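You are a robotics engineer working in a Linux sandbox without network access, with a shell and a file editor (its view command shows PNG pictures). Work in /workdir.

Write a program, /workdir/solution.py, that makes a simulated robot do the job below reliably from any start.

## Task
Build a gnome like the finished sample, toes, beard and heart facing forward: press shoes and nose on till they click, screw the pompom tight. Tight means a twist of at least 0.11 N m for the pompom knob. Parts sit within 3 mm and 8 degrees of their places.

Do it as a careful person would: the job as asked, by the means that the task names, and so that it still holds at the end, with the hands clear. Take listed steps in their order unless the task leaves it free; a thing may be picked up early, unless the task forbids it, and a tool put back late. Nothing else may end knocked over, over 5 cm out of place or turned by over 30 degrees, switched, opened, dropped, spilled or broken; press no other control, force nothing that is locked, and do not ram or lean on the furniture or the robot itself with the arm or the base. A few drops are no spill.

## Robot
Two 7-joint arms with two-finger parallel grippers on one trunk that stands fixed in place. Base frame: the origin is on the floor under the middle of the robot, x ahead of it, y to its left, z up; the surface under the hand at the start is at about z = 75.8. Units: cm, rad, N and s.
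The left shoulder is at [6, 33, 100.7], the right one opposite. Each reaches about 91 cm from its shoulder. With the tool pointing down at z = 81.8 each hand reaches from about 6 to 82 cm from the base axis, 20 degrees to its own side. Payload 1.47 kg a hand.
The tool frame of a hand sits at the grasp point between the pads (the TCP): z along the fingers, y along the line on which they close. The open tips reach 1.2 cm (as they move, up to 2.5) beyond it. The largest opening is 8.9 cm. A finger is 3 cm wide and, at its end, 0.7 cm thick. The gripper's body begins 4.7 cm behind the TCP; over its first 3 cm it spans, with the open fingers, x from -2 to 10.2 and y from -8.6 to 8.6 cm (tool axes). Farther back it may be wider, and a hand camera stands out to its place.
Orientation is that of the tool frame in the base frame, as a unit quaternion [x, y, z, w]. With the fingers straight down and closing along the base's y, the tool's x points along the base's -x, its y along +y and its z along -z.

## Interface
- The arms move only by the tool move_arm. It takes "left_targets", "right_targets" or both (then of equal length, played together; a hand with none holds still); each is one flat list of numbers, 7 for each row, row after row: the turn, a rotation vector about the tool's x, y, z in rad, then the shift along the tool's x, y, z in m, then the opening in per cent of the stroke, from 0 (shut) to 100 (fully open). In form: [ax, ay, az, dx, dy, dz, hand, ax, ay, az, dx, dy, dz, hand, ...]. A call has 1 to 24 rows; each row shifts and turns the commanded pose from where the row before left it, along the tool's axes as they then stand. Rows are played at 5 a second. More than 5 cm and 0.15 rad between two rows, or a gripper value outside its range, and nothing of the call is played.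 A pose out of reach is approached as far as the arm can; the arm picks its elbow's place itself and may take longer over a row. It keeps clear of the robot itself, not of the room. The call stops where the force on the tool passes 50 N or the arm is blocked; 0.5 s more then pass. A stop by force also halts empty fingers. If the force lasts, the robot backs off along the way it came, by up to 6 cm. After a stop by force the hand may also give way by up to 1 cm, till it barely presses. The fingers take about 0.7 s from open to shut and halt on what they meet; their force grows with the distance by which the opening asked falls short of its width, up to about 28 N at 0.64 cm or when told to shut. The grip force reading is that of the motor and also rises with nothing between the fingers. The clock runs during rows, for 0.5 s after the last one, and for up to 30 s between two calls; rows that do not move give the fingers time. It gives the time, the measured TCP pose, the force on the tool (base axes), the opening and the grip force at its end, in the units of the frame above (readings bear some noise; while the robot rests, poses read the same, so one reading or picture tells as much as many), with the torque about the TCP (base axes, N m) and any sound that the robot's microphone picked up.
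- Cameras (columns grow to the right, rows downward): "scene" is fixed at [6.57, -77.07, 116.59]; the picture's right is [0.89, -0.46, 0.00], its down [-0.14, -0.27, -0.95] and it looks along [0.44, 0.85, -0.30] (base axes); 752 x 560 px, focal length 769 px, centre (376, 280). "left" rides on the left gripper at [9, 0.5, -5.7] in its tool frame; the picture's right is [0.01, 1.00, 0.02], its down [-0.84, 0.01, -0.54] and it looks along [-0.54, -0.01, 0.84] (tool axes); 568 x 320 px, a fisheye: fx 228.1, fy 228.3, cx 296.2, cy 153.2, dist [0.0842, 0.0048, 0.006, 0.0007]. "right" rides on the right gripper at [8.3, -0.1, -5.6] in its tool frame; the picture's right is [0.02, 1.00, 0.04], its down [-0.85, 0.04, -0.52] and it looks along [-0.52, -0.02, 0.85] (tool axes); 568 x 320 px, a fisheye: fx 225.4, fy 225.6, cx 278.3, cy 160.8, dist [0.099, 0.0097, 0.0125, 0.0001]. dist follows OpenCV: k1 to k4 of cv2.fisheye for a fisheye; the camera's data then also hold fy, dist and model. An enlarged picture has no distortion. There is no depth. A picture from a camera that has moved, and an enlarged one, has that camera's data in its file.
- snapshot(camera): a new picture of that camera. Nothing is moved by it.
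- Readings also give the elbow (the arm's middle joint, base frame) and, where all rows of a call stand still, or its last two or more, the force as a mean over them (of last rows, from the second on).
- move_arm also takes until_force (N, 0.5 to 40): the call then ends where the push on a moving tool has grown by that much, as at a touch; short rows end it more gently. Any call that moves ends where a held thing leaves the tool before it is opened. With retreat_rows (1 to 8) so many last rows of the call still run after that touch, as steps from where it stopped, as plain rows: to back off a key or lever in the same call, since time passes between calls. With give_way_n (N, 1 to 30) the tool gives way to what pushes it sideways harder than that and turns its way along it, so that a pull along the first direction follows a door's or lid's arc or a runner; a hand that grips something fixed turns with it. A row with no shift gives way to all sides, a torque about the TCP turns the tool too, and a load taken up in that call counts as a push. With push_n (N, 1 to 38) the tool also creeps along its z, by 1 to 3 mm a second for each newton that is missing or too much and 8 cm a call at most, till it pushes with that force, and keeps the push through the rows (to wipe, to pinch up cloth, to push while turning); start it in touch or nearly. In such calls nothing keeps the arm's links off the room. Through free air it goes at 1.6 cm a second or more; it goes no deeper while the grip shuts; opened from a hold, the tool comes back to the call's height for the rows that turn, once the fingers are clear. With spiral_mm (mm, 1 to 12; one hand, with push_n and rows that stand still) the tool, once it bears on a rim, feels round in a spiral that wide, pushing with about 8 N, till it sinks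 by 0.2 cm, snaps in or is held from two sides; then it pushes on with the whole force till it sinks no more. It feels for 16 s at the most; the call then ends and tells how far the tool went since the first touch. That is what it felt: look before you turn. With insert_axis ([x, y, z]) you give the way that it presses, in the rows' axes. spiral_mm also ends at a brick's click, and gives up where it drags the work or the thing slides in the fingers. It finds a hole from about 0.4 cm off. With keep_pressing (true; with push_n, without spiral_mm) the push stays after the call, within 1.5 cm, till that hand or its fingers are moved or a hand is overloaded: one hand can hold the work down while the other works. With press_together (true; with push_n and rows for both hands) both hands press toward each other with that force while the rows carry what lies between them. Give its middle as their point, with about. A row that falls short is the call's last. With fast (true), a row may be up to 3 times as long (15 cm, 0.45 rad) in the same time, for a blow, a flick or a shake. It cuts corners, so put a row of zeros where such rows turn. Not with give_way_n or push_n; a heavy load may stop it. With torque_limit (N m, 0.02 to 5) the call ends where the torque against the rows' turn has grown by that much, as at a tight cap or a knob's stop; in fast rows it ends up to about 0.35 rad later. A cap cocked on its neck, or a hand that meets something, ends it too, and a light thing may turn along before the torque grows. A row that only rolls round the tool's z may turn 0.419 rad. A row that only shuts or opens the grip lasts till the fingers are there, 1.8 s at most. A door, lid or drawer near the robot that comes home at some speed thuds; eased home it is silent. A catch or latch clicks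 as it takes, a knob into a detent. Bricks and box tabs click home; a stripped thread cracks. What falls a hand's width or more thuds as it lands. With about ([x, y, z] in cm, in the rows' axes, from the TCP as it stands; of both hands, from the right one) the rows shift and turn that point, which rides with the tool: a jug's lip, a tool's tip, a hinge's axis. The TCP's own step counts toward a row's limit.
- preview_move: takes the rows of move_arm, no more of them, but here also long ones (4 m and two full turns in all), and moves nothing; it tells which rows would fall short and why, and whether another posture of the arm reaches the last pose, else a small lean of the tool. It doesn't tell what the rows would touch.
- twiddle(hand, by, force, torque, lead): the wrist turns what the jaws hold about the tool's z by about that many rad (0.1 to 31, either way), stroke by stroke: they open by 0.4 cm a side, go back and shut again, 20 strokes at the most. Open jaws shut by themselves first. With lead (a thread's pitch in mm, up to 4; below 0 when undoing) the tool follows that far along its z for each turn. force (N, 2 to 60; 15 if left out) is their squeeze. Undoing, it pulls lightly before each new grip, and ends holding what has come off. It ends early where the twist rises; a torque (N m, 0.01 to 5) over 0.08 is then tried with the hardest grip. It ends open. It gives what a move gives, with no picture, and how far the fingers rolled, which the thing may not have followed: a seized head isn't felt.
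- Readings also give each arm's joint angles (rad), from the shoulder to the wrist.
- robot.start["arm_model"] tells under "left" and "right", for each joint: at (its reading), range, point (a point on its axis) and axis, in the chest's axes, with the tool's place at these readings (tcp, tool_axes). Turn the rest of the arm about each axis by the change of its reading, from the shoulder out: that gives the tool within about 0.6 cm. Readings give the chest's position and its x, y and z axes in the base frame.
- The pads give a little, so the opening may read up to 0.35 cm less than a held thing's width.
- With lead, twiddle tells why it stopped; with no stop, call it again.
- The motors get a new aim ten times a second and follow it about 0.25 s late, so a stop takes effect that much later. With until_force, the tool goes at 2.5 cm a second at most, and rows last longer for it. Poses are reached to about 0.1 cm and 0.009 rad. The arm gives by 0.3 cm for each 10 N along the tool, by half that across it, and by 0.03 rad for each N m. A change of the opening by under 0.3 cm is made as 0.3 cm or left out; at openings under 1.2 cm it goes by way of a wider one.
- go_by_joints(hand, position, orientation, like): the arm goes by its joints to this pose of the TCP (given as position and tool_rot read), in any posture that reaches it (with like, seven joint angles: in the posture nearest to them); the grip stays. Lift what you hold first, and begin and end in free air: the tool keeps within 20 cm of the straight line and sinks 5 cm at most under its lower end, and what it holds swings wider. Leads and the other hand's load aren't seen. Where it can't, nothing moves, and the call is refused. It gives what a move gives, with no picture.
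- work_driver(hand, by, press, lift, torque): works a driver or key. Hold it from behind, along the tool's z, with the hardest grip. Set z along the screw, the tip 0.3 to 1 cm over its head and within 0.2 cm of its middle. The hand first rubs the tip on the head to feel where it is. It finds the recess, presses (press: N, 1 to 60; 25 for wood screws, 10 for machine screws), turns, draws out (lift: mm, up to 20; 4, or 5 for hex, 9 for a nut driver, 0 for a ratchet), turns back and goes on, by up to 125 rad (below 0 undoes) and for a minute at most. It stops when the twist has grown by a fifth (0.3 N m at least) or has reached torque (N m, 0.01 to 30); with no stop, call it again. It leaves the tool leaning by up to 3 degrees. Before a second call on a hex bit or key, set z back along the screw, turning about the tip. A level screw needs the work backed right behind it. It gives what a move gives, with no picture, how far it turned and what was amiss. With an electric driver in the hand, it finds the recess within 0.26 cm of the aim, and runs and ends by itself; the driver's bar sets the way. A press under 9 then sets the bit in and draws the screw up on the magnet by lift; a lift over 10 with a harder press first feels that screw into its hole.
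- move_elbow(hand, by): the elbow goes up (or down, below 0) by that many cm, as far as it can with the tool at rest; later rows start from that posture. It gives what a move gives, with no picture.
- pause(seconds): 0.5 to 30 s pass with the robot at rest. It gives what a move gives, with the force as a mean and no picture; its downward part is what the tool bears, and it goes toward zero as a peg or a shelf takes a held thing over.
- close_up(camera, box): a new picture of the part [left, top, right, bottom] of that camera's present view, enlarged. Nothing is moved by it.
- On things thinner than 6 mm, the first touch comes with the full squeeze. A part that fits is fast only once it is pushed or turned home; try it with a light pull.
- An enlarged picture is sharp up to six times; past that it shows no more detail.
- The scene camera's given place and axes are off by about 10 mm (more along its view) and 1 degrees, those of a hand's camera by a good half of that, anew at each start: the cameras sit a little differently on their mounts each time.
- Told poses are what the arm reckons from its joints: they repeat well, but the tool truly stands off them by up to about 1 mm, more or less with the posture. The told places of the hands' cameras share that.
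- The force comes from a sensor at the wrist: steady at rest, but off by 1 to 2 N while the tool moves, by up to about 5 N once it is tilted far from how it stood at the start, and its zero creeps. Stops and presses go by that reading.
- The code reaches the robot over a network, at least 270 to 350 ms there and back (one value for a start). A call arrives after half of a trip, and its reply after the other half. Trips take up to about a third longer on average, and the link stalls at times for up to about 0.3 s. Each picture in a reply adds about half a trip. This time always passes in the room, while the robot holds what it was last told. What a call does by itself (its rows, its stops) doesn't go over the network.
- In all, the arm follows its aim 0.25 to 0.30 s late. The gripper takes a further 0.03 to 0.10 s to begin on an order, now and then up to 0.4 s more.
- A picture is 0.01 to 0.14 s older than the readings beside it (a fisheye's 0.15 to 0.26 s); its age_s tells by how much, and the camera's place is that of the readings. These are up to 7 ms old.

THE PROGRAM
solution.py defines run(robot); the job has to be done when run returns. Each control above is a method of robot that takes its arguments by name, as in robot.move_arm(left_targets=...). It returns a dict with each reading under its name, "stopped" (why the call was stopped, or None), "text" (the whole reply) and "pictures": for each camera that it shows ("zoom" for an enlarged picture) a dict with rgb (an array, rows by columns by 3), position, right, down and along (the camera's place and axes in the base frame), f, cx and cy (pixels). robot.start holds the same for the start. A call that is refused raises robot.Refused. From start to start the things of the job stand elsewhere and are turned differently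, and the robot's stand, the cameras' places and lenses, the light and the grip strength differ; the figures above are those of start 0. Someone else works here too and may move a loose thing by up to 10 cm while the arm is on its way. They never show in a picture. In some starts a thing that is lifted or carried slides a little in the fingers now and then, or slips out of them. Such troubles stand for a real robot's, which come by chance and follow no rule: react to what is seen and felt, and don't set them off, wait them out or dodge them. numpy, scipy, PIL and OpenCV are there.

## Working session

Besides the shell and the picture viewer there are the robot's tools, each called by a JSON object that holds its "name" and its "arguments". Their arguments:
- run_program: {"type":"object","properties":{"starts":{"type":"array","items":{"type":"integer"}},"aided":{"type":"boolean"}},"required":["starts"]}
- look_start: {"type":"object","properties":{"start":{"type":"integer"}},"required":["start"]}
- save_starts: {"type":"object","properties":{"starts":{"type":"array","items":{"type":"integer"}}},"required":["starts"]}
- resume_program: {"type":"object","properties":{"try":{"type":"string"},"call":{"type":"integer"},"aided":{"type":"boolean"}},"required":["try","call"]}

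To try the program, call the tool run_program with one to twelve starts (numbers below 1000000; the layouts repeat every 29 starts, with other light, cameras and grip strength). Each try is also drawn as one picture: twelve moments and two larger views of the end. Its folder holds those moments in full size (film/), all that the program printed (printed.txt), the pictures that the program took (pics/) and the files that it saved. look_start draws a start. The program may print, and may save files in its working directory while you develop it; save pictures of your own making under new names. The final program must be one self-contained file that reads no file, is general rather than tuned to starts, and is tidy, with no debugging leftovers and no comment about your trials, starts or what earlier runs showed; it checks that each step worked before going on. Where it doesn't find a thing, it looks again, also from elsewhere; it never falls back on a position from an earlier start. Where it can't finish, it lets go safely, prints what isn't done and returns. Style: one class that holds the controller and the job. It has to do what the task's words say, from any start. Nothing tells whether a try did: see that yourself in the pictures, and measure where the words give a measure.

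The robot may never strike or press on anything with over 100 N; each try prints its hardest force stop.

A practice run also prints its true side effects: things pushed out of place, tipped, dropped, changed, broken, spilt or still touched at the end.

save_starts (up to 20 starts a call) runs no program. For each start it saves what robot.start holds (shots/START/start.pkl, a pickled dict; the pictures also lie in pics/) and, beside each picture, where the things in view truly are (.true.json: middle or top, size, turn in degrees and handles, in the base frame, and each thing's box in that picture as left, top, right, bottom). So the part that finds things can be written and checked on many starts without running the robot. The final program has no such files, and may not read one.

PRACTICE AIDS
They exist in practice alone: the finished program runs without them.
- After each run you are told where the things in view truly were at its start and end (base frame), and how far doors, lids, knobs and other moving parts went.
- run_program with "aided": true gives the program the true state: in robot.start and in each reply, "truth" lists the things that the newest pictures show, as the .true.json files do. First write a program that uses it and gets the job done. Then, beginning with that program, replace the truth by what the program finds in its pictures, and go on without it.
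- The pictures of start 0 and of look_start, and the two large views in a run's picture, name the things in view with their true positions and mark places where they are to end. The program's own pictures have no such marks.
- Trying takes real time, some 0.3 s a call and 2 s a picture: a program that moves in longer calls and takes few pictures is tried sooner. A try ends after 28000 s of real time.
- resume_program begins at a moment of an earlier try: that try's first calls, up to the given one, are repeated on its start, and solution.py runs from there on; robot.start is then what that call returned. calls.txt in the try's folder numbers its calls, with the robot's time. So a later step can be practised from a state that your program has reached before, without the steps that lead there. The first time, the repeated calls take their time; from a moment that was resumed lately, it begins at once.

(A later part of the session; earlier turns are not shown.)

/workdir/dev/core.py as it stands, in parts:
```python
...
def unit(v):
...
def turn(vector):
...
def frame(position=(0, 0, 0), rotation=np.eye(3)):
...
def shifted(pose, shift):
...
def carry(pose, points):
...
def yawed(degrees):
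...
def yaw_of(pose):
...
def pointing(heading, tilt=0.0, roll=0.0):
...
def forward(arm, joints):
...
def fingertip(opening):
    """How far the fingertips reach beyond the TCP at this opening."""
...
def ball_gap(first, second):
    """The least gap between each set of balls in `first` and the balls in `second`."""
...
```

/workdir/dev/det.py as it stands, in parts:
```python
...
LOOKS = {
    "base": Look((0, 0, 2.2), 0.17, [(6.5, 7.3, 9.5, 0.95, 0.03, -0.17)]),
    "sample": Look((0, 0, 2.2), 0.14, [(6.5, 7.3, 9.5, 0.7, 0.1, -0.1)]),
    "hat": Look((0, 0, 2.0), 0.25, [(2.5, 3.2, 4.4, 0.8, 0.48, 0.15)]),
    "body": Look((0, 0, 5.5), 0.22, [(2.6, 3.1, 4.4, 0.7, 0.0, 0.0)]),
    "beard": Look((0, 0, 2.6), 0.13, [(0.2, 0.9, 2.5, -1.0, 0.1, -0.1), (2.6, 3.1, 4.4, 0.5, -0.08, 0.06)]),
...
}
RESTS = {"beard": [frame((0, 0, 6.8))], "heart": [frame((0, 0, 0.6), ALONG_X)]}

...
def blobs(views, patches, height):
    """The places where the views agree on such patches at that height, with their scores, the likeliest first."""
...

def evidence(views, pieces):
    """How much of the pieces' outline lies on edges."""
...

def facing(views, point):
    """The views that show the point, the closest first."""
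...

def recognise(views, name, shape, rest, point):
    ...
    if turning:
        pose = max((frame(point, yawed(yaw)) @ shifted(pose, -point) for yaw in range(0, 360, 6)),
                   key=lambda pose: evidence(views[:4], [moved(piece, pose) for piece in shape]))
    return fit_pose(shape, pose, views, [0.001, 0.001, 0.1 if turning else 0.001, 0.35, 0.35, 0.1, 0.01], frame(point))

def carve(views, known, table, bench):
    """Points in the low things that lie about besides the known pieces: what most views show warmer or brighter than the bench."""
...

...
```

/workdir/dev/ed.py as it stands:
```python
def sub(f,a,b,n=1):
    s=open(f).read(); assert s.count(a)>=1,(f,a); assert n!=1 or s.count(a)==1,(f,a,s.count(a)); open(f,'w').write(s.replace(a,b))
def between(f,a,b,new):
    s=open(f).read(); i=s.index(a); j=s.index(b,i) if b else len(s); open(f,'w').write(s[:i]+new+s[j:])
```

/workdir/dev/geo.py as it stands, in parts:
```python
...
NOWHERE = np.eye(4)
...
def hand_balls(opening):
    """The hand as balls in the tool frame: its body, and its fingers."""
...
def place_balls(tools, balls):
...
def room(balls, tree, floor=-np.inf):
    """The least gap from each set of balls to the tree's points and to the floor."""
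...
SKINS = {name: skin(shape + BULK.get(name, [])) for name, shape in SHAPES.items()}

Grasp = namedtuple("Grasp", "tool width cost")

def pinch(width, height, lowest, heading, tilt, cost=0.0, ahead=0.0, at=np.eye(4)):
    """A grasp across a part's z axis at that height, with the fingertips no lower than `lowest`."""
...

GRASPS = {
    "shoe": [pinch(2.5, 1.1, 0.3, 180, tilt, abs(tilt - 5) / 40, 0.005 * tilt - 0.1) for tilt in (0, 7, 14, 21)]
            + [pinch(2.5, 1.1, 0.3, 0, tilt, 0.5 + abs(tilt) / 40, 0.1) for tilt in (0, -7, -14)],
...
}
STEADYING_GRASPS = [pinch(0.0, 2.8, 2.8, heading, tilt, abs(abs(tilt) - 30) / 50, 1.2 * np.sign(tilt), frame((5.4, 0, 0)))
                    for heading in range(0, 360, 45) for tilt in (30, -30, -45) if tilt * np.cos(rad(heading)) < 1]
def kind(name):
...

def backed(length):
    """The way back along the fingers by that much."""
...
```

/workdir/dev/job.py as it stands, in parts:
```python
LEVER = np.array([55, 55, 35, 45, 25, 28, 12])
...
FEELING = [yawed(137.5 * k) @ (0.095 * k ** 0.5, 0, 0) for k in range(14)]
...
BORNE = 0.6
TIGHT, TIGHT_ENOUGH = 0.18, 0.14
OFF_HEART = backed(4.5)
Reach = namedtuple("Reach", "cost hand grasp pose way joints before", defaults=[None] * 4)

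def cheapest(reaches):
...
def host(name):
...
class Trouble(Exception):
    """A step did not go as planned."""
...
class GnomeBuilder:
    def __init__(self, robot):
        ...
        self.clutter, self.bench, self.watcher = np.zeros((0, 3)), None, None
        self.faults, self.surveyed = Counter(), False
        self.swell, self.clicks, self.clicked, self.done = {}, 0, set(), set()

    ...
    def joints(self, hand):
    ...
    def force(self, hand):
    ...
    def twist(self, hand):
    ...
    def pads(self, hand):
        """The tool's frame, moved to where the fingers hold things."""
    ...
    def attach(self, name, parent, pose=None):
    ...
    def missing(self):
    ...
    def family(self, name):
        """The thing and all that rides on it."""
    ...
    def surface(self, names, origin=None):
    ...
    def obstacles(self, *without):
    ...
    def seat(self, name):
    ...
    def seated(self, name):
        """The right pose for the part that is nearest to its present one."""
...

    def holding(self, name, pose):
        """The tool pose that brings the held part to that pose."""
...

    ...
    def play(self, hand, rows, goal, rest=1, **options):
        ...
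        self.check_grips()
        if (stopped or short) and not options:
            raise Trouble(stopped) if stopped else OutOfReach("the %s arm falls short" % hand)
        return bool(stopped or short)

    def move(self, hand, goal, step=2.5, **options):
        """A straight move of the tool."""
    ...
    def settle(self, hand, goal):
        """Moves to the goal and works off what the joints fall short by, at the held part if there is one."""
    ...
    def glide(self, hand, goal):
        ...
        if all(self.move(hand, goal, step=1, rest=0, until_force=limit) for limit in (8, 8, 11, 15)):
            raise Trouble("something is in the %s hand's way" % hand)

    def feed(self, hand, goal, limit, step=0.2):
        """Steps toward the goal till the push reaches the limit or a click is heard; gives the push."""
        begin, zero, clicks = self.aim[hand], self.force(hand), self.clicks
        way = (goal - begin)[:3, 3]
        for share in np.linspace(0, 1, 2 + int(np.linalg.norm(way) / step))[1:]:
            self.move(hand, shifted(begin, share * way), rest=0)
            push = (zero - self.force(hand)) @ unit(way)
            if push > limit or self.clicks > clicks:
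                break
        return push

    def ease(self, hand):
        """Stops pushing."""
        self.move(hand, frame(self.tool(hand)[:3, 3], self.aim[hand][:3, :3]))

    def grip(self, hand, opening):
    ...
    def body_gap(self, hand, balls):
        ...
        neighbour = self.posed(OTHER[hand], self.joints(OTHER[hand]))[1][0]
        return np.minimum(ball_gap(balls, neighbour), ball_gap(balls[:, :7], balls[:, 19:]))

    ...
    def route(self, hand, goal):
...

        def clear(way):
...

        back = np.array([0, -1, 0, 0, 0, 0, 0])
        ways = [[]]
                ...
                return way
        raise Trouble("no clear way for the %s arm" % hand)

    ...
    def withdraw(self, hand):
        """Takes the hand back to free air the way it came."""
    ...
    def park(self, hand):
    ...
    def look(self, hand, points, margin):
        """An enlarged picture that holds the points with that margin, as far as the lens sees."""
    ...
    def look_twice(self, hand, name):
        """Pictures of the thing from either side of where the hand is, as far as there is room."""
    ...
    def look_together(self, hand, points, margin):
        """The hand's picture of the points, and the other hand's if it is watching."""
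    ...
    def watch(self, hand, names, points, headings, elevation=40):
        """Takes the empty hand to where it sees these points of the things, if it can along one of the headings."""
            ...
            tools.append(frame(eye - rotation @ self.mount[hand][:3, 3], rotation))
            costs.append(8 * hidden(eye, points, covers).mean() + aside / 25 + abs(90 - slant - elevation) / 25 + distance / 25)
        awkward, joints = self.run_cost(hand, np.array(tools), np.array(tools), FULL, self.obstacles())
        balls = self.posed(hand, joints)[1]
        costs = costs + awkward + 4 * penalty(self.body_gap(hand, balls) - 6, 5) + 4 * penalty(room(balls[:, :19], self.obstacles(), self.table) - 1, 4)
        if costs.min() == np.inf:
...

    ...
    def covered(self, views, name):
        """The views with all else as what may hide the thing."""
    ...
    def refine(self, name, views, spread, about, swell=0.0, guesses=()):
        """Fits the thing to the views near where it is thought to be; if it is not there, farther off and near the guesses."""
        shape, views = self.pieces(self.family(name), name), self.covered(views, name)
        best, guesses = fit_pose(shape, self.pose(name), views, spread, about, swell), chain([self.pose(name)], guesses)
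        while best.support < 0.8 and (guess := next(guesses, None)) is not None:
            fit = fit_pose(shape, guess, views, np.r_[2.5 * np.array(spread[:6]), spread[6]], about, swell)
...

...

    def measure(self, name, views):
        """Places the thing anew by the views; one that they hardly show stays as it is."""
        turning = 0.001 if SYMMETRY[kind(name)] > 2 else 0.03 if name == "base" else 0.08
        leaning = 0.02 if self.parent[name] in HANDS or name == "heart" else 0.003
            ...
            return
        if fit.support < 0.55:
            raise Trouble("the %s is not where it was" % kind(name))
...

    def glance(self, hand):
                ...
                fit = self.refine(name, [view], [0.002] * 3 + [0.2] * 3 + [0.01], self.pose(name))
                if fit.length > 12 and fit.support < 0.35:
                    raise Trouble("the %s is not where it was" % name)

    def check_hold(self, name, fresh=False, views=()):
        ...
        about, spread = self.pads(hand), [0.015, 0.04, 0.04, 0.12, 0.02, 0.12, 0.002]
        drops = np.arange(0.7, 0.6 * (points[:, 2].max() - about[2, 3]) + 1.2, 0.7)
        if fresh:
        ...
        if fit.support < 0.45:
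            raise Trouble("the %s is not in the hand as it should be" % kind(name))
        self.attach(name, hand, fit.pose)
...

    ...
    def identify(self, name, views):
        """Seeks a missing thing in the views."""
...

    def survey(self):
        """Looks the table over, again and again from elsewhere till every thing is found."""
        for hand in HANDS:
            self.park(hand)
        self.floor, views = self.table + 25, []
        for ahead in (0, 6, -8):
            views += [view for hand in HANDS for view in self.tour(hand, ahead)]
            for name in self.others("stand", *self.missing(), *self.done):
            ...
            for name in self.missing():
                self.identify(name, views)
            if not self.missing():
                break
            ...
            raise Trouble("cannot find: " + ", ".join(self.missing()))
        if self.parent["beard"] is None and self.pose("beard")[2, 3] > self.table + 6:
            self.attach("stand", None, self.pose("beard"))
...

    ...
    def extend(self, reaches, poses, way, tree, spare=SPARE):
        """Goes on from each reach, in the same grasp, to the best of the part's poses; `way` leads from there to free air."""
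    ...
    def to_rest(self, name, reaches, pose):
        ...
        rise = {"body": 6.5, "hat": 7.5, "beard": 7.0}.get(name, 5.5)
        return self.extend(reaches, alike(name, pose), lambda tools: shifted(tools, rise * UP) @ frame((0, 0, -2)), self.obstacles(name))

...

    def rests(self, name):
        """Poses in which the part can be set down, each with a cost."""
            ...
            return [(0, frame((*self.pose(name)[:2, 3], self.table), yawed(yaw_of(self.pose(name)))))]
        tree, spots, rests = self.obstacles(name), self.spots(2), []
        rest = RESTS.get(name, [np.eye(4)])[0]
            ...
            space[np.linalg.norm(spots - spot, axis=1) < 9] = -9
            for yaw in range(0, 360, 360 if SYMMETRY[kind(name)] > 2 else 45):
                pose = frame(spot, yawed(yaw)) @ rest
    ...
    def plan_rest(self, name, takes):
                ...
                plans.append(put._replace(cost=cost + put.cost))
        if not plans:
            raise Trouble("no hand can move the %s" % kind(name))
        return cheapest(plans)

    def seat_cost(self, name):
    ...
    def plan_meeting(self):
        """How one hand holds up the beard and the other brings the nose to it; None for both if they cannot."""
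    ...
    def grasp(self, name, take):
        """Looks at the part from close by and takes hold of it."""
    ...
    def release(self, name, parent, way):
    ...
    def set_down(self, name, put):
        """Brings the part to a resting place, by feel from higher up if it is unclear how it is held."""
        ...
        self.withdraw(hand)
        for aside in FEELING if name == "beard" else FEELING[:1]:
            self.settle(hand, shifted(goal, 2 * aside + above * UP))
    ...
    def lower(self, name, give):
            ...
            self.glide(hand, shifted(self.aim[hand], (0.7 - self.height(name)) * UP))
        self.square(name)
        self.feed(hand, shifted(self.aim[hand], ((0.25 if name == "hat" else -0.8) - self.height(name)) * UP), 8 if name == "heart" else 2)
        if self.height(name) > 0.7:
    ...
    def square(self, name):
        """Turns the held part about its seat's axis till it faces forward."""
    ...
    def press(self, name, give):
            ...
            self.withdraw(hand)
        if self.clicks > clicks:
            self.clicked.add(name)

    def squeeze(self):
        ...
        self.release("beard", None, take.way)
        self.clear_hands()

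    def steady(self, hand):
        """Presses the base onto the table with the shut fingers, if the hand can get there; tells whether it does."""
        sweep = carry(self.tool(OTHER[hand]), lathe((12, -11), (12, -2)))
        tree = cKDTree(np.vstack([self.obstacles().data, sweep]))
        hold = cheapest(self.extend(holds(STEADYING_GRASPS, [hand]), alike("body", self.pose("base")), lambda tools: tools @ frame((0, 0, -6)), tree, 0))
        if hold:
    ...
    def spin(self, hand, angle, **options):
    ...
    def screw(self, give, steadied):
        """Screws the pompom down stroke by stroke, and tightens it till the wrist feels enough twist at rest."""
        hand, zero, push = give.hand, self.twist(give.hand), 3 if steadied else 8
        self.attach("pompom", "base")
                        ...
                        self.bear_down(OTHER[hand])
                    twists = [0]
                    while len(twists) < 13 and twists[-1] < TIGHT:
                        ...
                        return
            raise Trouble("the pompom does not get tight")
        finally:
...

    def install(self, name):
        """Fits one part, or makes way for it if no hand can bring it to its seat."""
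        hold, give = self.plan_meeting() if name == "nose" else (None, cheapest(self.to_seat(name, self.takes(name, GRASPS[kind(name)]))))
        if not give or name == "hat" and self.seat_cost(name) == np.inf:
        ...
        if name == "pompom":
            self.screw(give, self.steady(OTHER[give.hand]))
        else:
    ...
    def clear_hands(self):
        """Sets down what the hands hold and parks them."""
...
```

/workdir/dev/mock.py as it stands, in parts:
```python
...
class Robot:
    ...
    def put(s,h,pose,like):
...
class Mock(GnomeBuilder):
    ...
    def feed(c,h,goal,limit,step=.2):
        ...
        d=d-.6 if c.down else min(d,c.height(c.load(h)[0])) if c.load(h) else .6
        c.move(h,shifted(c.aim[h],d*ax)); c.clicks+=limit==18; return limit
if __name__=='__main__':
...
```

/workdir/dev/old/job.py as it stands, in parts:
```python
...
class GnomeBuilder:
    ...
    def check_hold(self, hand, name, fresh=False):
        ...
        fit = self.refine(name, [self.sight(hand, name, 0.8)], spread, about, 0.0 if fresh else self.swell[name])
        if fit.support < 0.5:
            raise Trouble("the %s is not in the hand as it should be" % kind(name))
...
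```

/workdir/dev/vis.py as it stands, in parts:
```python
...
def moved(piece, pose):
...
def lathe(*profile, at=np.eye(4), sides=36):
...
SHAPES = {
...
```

```bash
cd /workdir/dev; cat > e3.py <<'E'
from ed import *
# ---- geo
sub('geo.py','''Grasp = namedtuple''','''MIDDLES = {name: (points.min(0) + points.max(0)) / 2 for name, points in SKINS.items()}

def lying_poses(name, balance, headings):
    """The poses in which the part, balanced at that point, can come to rest after tipping toward these headings."""
    planes = ConvexHull(np.vstack([piece.points for piece in SHAPES[name]]) - balance).equations
    downs = np.array([pointing(heading, tilt)[:, 2] for tilt in (0, 180, *range(45, 180, 15)) for heading in headings])
    for _ in range(3):
        faces = planes[(downs @ (planes[:, :3] / -planes[:, 3:]).T).argmax(1)]
        downs = faces[:, :3]
    poses = []
    for *down, depth in faces:
        if all(pose[2, :3] @ down > -0.98 for pose in poses):
            rotation = turn([0, np.arccos(np.clip(-down[2], -1, 1)), 0]) @ turn([0, 0, -np.arctan2(down[1], down[0])])
            poses.append(frame(-depth * UP - rotation @ balance, rotation))
    return poses

LYING = {"shoe": lying_poses("shoe", (0.5, 0, 0.85), (90, 270)), "beard": lying_poses("beard", (0.6, 0, 0.8), range(0, 360, 30)),
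         "nose": lying_poses("nose", (0, 0, 0.9), [0]), "pompom": lying_poses("pompom", (0, 0, 1.3), [0]),
         "body": lying_poses("body", (0, 0, 3.3), [0]), "hat": lying_poses("hat", (0, 0, 3.1), [0]), "heart": [frame((0, 0, 0.6), ALONG_X)]}

Grasp = namedtuple''')
sub('geo.py','''GRASPS = {
    "shoe": [pinch(2.5, 1.1, 0.3, 180''','''def rolling_grasps(width, centre, depth, headings):
    """Grasps from all round closing lines through that point, which lies that deep between the pads."""
    return [Grasp(frame(centre, pointing(heading, tilt)) @ frame((ahead, 0, depth - fingertip(width))), width, abs(ahead) / 3)
            for heading, tilt, ahead in product(headings, range(0, 360, 12), (-0.9, 0, 0.9))]

GRASPS = {
    "shoe": [pinch(2.5, 1.1, 0.3, 180''')
sub('geo.py','''STEADYING_GRASPS =''','''ROLLING_GRASPS = {
    "shoe": rolling_grasps(3.8, (0.65, 0, 0.7), 0.5, (90, 270)),
    "nose": rolling_grasps(2.2, (0, 0, 0.9), 0.5, [0]),
    "pompom": rolling_grasps(3.0, (0, 0, 1.3), 0.6, [0]),
    "body": rolling_grasps(5.6, (0, 0, 3.3), 1.2, [0]),
    "hat": rolling_grasps(5.8, (0, 0, 1.1), 0.8, [0]),
    "beard": rolling_grasps(5.6, (0, 0, 1.6), 0.8, [back + off for back in (0, 180) for off in (0, 20, -20, 40, -40)]),
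}
STEADYING_GRASPS =''')
# ---- det
between('det.py','def evidence','def facing','''def evidence(views, shape, pose, reach=0.3):
    """How much of the outline lies on edges where the pose is best shifted over the table within that reach; and that pose."""
    shifts = np.array([(x, y, 0) for x, y in product(np.linspace(-0.7, 0.7, 15) * reach, repeat=2)])
    pieces, scores = [moved(piece, pose) for piece in shape], np.zeros(len(shifts))
    for view in views:
        points, normals = seen_outline(view, pieces, 0.12)
        strength = ndimage.maximum_filter1d(edge_strength(view, points, normals, reach), 1 + 2 * round(3 / reach))
        columns = np.rint(20 + shifts @ normals.T * 20 / reach).astype(int)
        scores += (strength / (strength + 20) - 0.3)[np.arange(len(points)), columns].sum(1)
    return scores.max(), shifted(pose, shifts[scores.argmax()])

def likeliest(views, shape, poses, reach=0.3):
    return [pose for _, pose in sorted((evidence(views, shape, pose, reach) for pose in poses), key=lambda entry: -entry[0])]

''')
between('det.py','        pose = max((frame(point, yawed(yaw))','    return fit_pose(shape, pose, views, [0.001','''        pose = likeliest(views[:4], shape, [frame(point, yawed(yaw)) @ shifted(pose, -point) for yaw in range(0, 360, 6)])[0]
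''')
sub('det.py','def carve(','''def recognise_lying(views, name, shape, point):
    """The best fit of a part near the point among all the ways in which it can lie."""
    poses, middle = [], MIDDLES[name]
    for rest in LYING[name]:
        step = 360 if SYMMETRY[name] > 2 and abs(rest[2, 2]) > 0.999 else 5 if name == "heart" else 12
        poses += [frame(point, yawed(yaw)) @ shifted(rest, -carry(rest, middle) * [1, 1, 0]) for yaw in range(0, 360, step)]
    rough = likeliest(views, shape, poses, 3.0)[0]
    poses = likeliest(views, shape, [shifted(pose, (carry(rough, middle) - point) * [1, 1, 0]) for pose in poses], 0.9)
    plain = [pose for pose in poses if abs(pose[2, 2]) > 0.999]
    fits = [fit_pose(shape, pose, views, [0.1] * 3 + [0.2] * 3 + [0.01], frame(carry(pose, middle))) for pose in poses[:8]]
    fits += [fit_pose(shape, pose, views, [0.01, 0.01, 0.1] + [0.2] * 3 + [0.01], frame(carry(pose, middle))) for pose in plain[:2]]
    return max(fits, key=lambda fit: fit.length * (fit.support - 0.6 + 0.01 * (fit.pose[2, 2] > 0.999)))

def carve(''')
sub('det.py','"heart": [frame((0, 0, 0.6), ALONG_X)]}','"heart": LYING["heart"]}')
# ---- job
J='job.py'
sub(J,'TIGHT, TIGHT_ENOUGH = 0.18, 0.14','TIGHT = 0.16\nSTRADDLE = 1.3')
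sub(J,'self.faults, self.surveyed = Counter(), False','self.faults, self.surveyed, self.snags = Counter(), False, {hand: [] for hand in HANDS}')
sub(J,'''    def holding(self''','''    def fallen(self, name):
        return self.parent[name] is None and kind(name) in ROLLING_GRASPS and self.pose(name)[2, 2] < 0.94

    def holding(self''')
sub(J,'''        if (stopped or short) and not options:
''','''        if short and not stopped:
            self.snags[hand].append(self.joints(hand))
        if (stopped or short) and not options:
''')
sub(J,'''            raise Trouble("something is in''','''            self.snags[hand].append(self.joints(hand))
            raise Trouble("something is in''')
between(J,'    def feed(','    def ease','''    def feed(self, hand, goal, limit, step=0.2):
        """Steps toward the goal, giving way sideways, till the push reaches the limit or a click is heard; gives the push."""
        begin, zero, clicks = self.aim[hand], self.force(hand), self.clicks
        way, aside = (goal - begin)[:3, 3], np.zeros(3)
        for share in np.linspace(0, 1, 2 + int(np.linalg.norm(way) / step))[1:]:
            self.move(hand, shifted(begin, share * way + aside), rest=0)
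            push = (zero - self.force(hand)) @ unit(way)
            if push > limit or self.clicks > clicks:
                break
            aside = np.clip(aside + 0.015 * (self.force(hand) - zero + push * unit(way)), -0.4, 0.4)
        return push

''')
sub(J,'''        return np.minimum(ball_gap(balls, neighbour)''','''        neighbour[19:22, 3] += 5.5
        return np.minimum(ball_gap(balls, neighbour)''')
between(J,'        back = np.array([0, -1, 0','        raise Trouble("no clear way','''        ways, chance, back = [], np.random.default_rng(0), np.array([0, -1, 0, 0, 0, 0, 0])
        low = np.maximum(arm.low + 0.1, [-9, -1.05, -9, -9, -9, -9, -9])
        for scale in np.linspace(0.15, 1.1, 600):
            vias = [end + chance.uniform(0, 0.35) * (other - end) + scale * chance.normal(0.3 * back, 0.2) for end, other in ((here, goal), (goal, here))]
            ways.append([here, *np.clip(vias, low, arm.high - 0.1), goal])
        lengths = np.linalg.norm(np.diff(forward(arm, np.vstack(ways))[0][:, :3, 3].reshape(-1, 4, 3), axis=1), axis=2)
        lengths += 0.3 * np.linalg.norm(np.diff(ways, axis=1) * LEVER, axis=2)
        for way in [[here, goal]] + [ways[k] for k in lengths.sum(1).argsort()]:
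            if clear(way):
                return way
''')
sub(J,'''            costs.append(8 * hidden(eye, points, covers).mean()''','''            unseen = hidden(eye, points, covers) | (unit(points - eye) @ pointing(heading, slant - 5)[:, 2] < 0.9)
            costs.append(8 * unseen.mean()''')
sub(J,'room(balls[:, :19], self.obstacles(), self.table) - 1','room(balls[:, :19], self.obstacles(), self.floor) - 1')
sub(J,'while best.support < 0.8 and','while best.support < 0.78 and')
between(J,'            shape, views = self.pieces(self.family(name), name), self.covered(views, name)\n            yield max','    def measure','''            poses = [self.seat(name) @ frame(rotation=yawed(yaw)) for yaw in range(0, 360, 6)]
            yield likeliest(self.covered(views, name), self.pieces(self.family(name), name), poses)[0]

''')
sub(J,'turning = 0.001 if SYMMETRY[kind(name)] > 2 else 0.03','turning = 0.001 if SYMMETRY[kind(name)] > 2 and not self.fallen(name) else 0.03')
sub(J,'if fit.support < 0.55:','if fit.support < 0.5:')
sub(J,'fit.length > 12 and fit.support < 0.35','fit.length > 12 and fit.support < 0.3')
between(J,'        drops = np.arange(0.7','            raise Trouble("the %s is not in the hand','''        slides = [about[:3, [0, 2]] @ (4.5 * step[:2]) for step in FEELING[2:]]
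        slides += [-drop * UP for drop in np.arange(2, 0.6 * (points[:, 2].max() - about[2, 3]) + 1.2, 0.7)]
        if fresh:
            about[:3, :3] = yawed(yaw_of(about @ frame(rotation=yawed(90))) - 90)
            spread, slides, self.swell[name] = [0.01, 0.01, 0.1, 0.03, 0.1, 0.03, 0.03], [], 0.0
        fit = self.refine(name, [*self.look_together(hand, points, 1.2), *views], spread, about, self.swell[name],
                          [shifted(self.pose(name), slide) for slide in slides])
        if fit.support < 0.45:
''')
sub(J,'''    def survey(self):
        """Looks the table over, again and again from elsewhere till every thing is found."""
        for hand in HANDS:
            self.park(hand)
        self.floor, views = self.table + 25, []
        for ahead in (0, 6, -8):
''','''    def examine(self, name, point):
        """Looks from all round for the part near that point, where it may lie on any side; tells whether it is there."""
        hand, point, views = "left" if point[1] > 0 else "right", np.r_[point[:2], self.table], []
        self.attach(name, None, NOWHERE)
        for heading in (-45, -135, 135, 45):
            self.watch(hand, [name], carry(frame(point), lathe((1, 1.2), sides=4)), [self.arm[hand].side * heading], 35)
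            views.append(self.look(hand, [point + UP], 2 + np.ptp(SKINS[kind(name)], axis=0).max() / 2))
        self.park(hand)
        fit = recognise_lying(self.covered(views, name), kind(name), self.pieces(self.family(name), name), point)
        if fit.support > 0.6:
            self.attach(name, None, fit.pose)
        return fit.support > 0.6

    def search(self, name, views):
        """Seeks a part that was moved or has fallen: looks closely at the spots that have its colour."""
        height = 3 if name in ("body", "hat", "beard") else 1.2
        for _, point in blobs(self.covered(views, name), LOOKS[kind(name)].patches[-1:], self.table + height)[:3]:
            try:
                if self.examine(name, point):
                    return
            except Trouble as trouble:
                print(trouble)

    def survey(self):
        """Looks the table over, again and again from elsewhere till every thing is found."""
        views, first = [], self.bench is None
        for ahead in (0, 6, -8):
            for hand in HANDS:
                self.park(hand)
            self.floor = self.table + 25
''')
sub(J,'''                self.identify(name, views)
            if not''','''                if first or name in ("base", "sample", "beard", "heart"):
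                    self.identify(name, views)
            self.floor = self.table + 9
            for name in self.missing():
                if not first and kind(name) in LYING and "base" not in self.missing():
                    self.search(name, views)
            if not''')
between(J,'''        tree, spots, rests = self.obstacles(name), self.spots(2), []''','''            for yaw in range(0, 360, 360 if SYM''','''        tree, rest, rests = self.obstacles(name), RESTS.get(name, [np.eye(4)])[0], []
        rest = shifted(rest, -carry(rest, MIDDLES[kind(name)]) * [1, 1, 0])
        for spot in self.open_spots(name):
''')
sub(J,'''    def rests(self, name):''','''    def open_spots(self, name):
        """Yields a few spots with the most room round them."""
        spots = self.spots(2)
        space = np.minimum(self.obstacles(name).query(spots + UP)[0], 9) - 0.01 * np.linalg.norm(spots - self.pose(name)[:3, 3], axis=1)
        for _ in range(6):
            spot = spots[space.argmax()]
            space[np.linalg.norm(spots - spot, axis=1) < 9] = -9
            yield spot

    def rests(self, name):''')
sub(J,'''        if not plans:
            raise Trouble("no hand can move the %s" % kind(name))
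        return cheapest(plans)
''','''        return cheapest(plans) or self.plan_righting(name, takes)

    def plan_righting(self, name, takes):
        """How to set the part down as nearly upright as one of the grasps allows, if need be from just above the table."""
        tree, plans = self.obstacles(name), []
        places = np.array([frame(spot, yawed(yaw)) for spot in self.open_spots(name) for yaw in range(0, 360, 45)])
        places = places[tree.query(places[:, :3, 3] + UP)[0] > np.ptp(SKINS[kind(name)][:, 0]) / 2 + 1.5]
        tools = np.array([frame(rotation=pointing(0, tilt)) for tilt in range(-72, 50, 4)])
        for take in takes if len(places) else ():
            poses = tools @ inverse(take.grasp.tool)
            body, fingers = ((place_balls(tools, balls) @ [0, 0, 1, -1]).min(1) for balls in hand_balls(take.grasp.width))
            bottom = (poses[:, 2, :3] @ SKINS[kind(name)].T).min(1) + poses[:, 2, 3]
            drop = np.maximum(bottom - np.minimum(fingers - 0.1, body - 1.2), 0)
            lean = np.arccos(np.clip(poses[:, 2, :3] @ UPRIGHT.get(name, UP), -1, 1))
            costs = 3 * lean + 2 * (lean > 0.4) + drop ** 2
            k = costs.argmin()
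            pose = shifted(poses[k], (drop[k] - bottom[k]) * UP - carry(poses[k], MIDDLES[kind(name)]) * [1, 1, 0])
            plans += self.extend([take._replace(cost=take.cost + costs[k])], places @ pose, OFF_TABLE, tree)
        if not plans:
            raise Trouble("no hand can move the %s" % kind(name))
        return cheapest(plans)
''')
sub(J,'OFF_HEART = backed(4.5)','OFF_HEART = backed(4.5)\nOFF_TABLE = backed(5, 3)\nUPRIGHT = {"beard": (0.6, 0, 0.8), "heart": (-1, 0, 0)}')
between('geo.py','def backed(',None,'''def backed(length, rise=0):
    """The way back along the fingers, and up."""
    return lambda tools: shifted(tools, rise * UP) @ frame((0, 0, -length))

''')
sub(J,'lambda tools: shifted(tools, rise * UP) @ frame((0, 0, -2))','backed(2, rise)')
sub(J,'lambda tools: tools @ frame((0, 0, -6))','backed(6)')
between(J,'''        self.square(name)
        self.feed(hand, shifted(self.aim[hand], -(self.height(name) + 1.1)''','''        if self.clicks > clicks:
            self.clicked.add(name)''','''        if name in self.clicked and host(name) == "base":
            self.steady(OTHER[hand])
        self.square(name)
        self.feed(hand, shifted(self.aim[hand], -(self.height(name) + 1.1) * axis), min(borne - 3, 15))
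        self.release(name, host(name), give.way)
        if self.clicks == clicks and name not in self.clicked:
            self.attach(name, host(name), self.seated(name))
            self.measure(name, self.look_twice(hand, name))
            if abs(yaw_of(inverse(self.seated(name)) @ self.pose(name))) > 4:
                raise Trouble("the %s has turned on its peg" % kind(name))
            self.grip(hand, STRADDLE)
            lean = -axis @ self.aim[hand][:3, 0]
            edge = (1.4 * np.sign(lean) * (abs(lean) > 0.08), 0, fingertip(STRADDLE))
            self.settle(hand, frame(carry(self.seat(name), 2.6 * UP), self.aim[hand][:3, :3]) @ inverse(frame(edge)))
            self.feed(hand, shifted(self.aim[hand], -(1.2 + borne / 9) * axis), borne)
            self.withdraw(hand)
''')
sub(J,'''    def steady(self, hand):''','''    def steady(self, hand, swing=0.1):''')
sub(J,'lathe((12, -11), (12, -2))','lathe((swing, -11), (swing, -2))')
sub(J,'self.steady(OTHER[give.hand]))','self.steady(OTHER[give.hand], swing=12))')
between(J,'''                    twists = [0]''','''            raise Trouble("the pompom does not get tight")''','''                    for _ in range(10):
                        self.spin(hand, 0.07, rest=0, **{} if steadied else {"push_n": push})
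                        firm += self.twist(hand) - zero >= TIGHT
                        if firm == 2:
                            return
''')
sub(J,'hand, zero, push = give.hand, self.twist(give.hand), 3 if steadied else 8','hand, zero, push, firm = give.hand, self.twist(give.hand), 3 if steadied else 8, 0')
sub(J,'''        hold, give = self.plan_meeting() if''','''        for part in (host(name), name):
            if self.fallen(part):
                return self.stand_up(part)
        hold, give = self.plan_meeting() if''')
sub(J,'''    def install(self, name):''','''    def stand_up(self, name):
        """Turns a fallen part toward its feet, or takes the beard back to its stand, and looks how it has come to lie."""
        tree, grasps = cKDTree(self.surface(self.family(name), name)), ROLLING_GRASPS[kind(name)]
        gaps = room(place_balls(np.array([grasp.tool for grasp in grasps]), np.vstack(hand_balls(grasps[0].width))), tree)
        takes = self.takes(name, [grasp for grasp, gap in zip(grasps, gaps) if gap > -0.12])
        self.set_down(name, (self.plan_rest if name == "beard" else self.plan_righting)(name, takes))
        self.clear_hands()
        if not self.on_stand(name) and not self.examine(name, carry(self.pose(name), MIDDLES[kind(name)])):
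            raise Trouble("the %s has rolled off" % kind(name))

    def install(self, name):''')
sub(J,'''    def holding(self''','''    def on_stand(self, name):
        return name == "beard" and self.parent[name] is None and self.pose(name)[2, 3] > self.table + 6

    def holding(self''')
sub(J,'if self.parent["beard"] is None and self.pose("beard")[2, 3] > self.table + 6:','if self.on_stand("beard"):')
sub(J,'FEELING if name == "beard" else FEELING[:1]','FEELING if put.pose[2, 3] > self.table + 6 and name == "beard" else FEELING[:1]')
sub(J,'''                    self.clear_hands()
                    self.survey()
''','''                    self.clear_hands()
                    if self.parent[name] is None and name in ("nose", "pompom"):
                        self.attach(name, None, NOWHERE)
                    self.survey()
''')
E
python e3.py; export OMP_NUM_THREADS=1; sed -i 's/limit==18/limit in(15,12)/' mock.py; (python mock.py 0 4 8 14 20 & python mock.py 10 11 12 18 25; wait) 2>&1 | tail -20
```

```text
Traceback (most recent call last):
  File "/workdir/dev/mock.py", line 62, in <module>
    c.build(); sys.stdout.write(f'{s}{c.o} {c.robot.n} calls {time.time()-t:.0f}s\n'.replace(' <the gnome is built>',''))
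    ~~~~~~~^^
  File "/workdir/solution.py", line 1640, in build
  File "/workdir/solution.py", line 1609, in install
TypeError: Mock.steady() got an unexpected keyword argument 'swing'
Traceback (most recent call last):
  File "/workdir/dev/mock.py", line 62, in <module>
    c.build(); sys.stdout.write(f'{s}{c.o} {c.robot.n} calls {time.time()-t:.0f}s\n'.replace(' <the gnome is built>',''))
    ~~~~~~~^^
  File "/workdir/solution.py", line 1640, in build
  File "/workdir/solution.py", line 1609, in install
TypeError: Mock.steady() got an unexpected keyword argument 'swing'
```

```bash
cd /workdir; ls dev; wc -l dev/*.py
```

```text
aid.py
core.py
det.py
e1.py
e2.py
e3.py
ed.py
geo.py
job.py
ld.py
lg.sh
mini.py
mk.sh
mkreplay.py
mock.py
old
rundev.py
st.py
t_carve.py
t_col.py
t_det.py
t_dev.py
t_meet.py
t_plan.py
t_refit.py
t_refit2.py
t_route.py
t_s.py
t_shape.py
t_shape2.py
t_sup.py
t_sup2.py
vis.py
x1.py
   100 dev/aid.py
   216 dev/core.py
   124 dev/det.py
   414 dev/e1.py
    21 dev/e2.py
   283 dev/e3.py
     4 dev/ed.py
   135 dev/geo.py
   992 dev/job.py
    87 dev/ld.py
    16 dev/mini.py
    12 dev/mkreplay.py
    62 dev/mock.py
     5 dev/rundev.py
    16 dev/st.py
    15 dev/t_carve.py
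    23 dev/t_col.py
    22 dev/t_det.py
     6 dev/t_dev.py
    11 dev/t_meet.py
    17 dev/t_plan.py
    15 dev/t_refit.py
     6 dev/t_refit2.py
    11 dev/t_route.py
     3 dev/t_s.py
    38 dev/t_shape.py
    13 dev/t_shape2.py
    25 dev/t_sup.py
    22 dev/t_sup2.py
   178 dev/vis.py
    10 dev/x1.py
  2902 total
```

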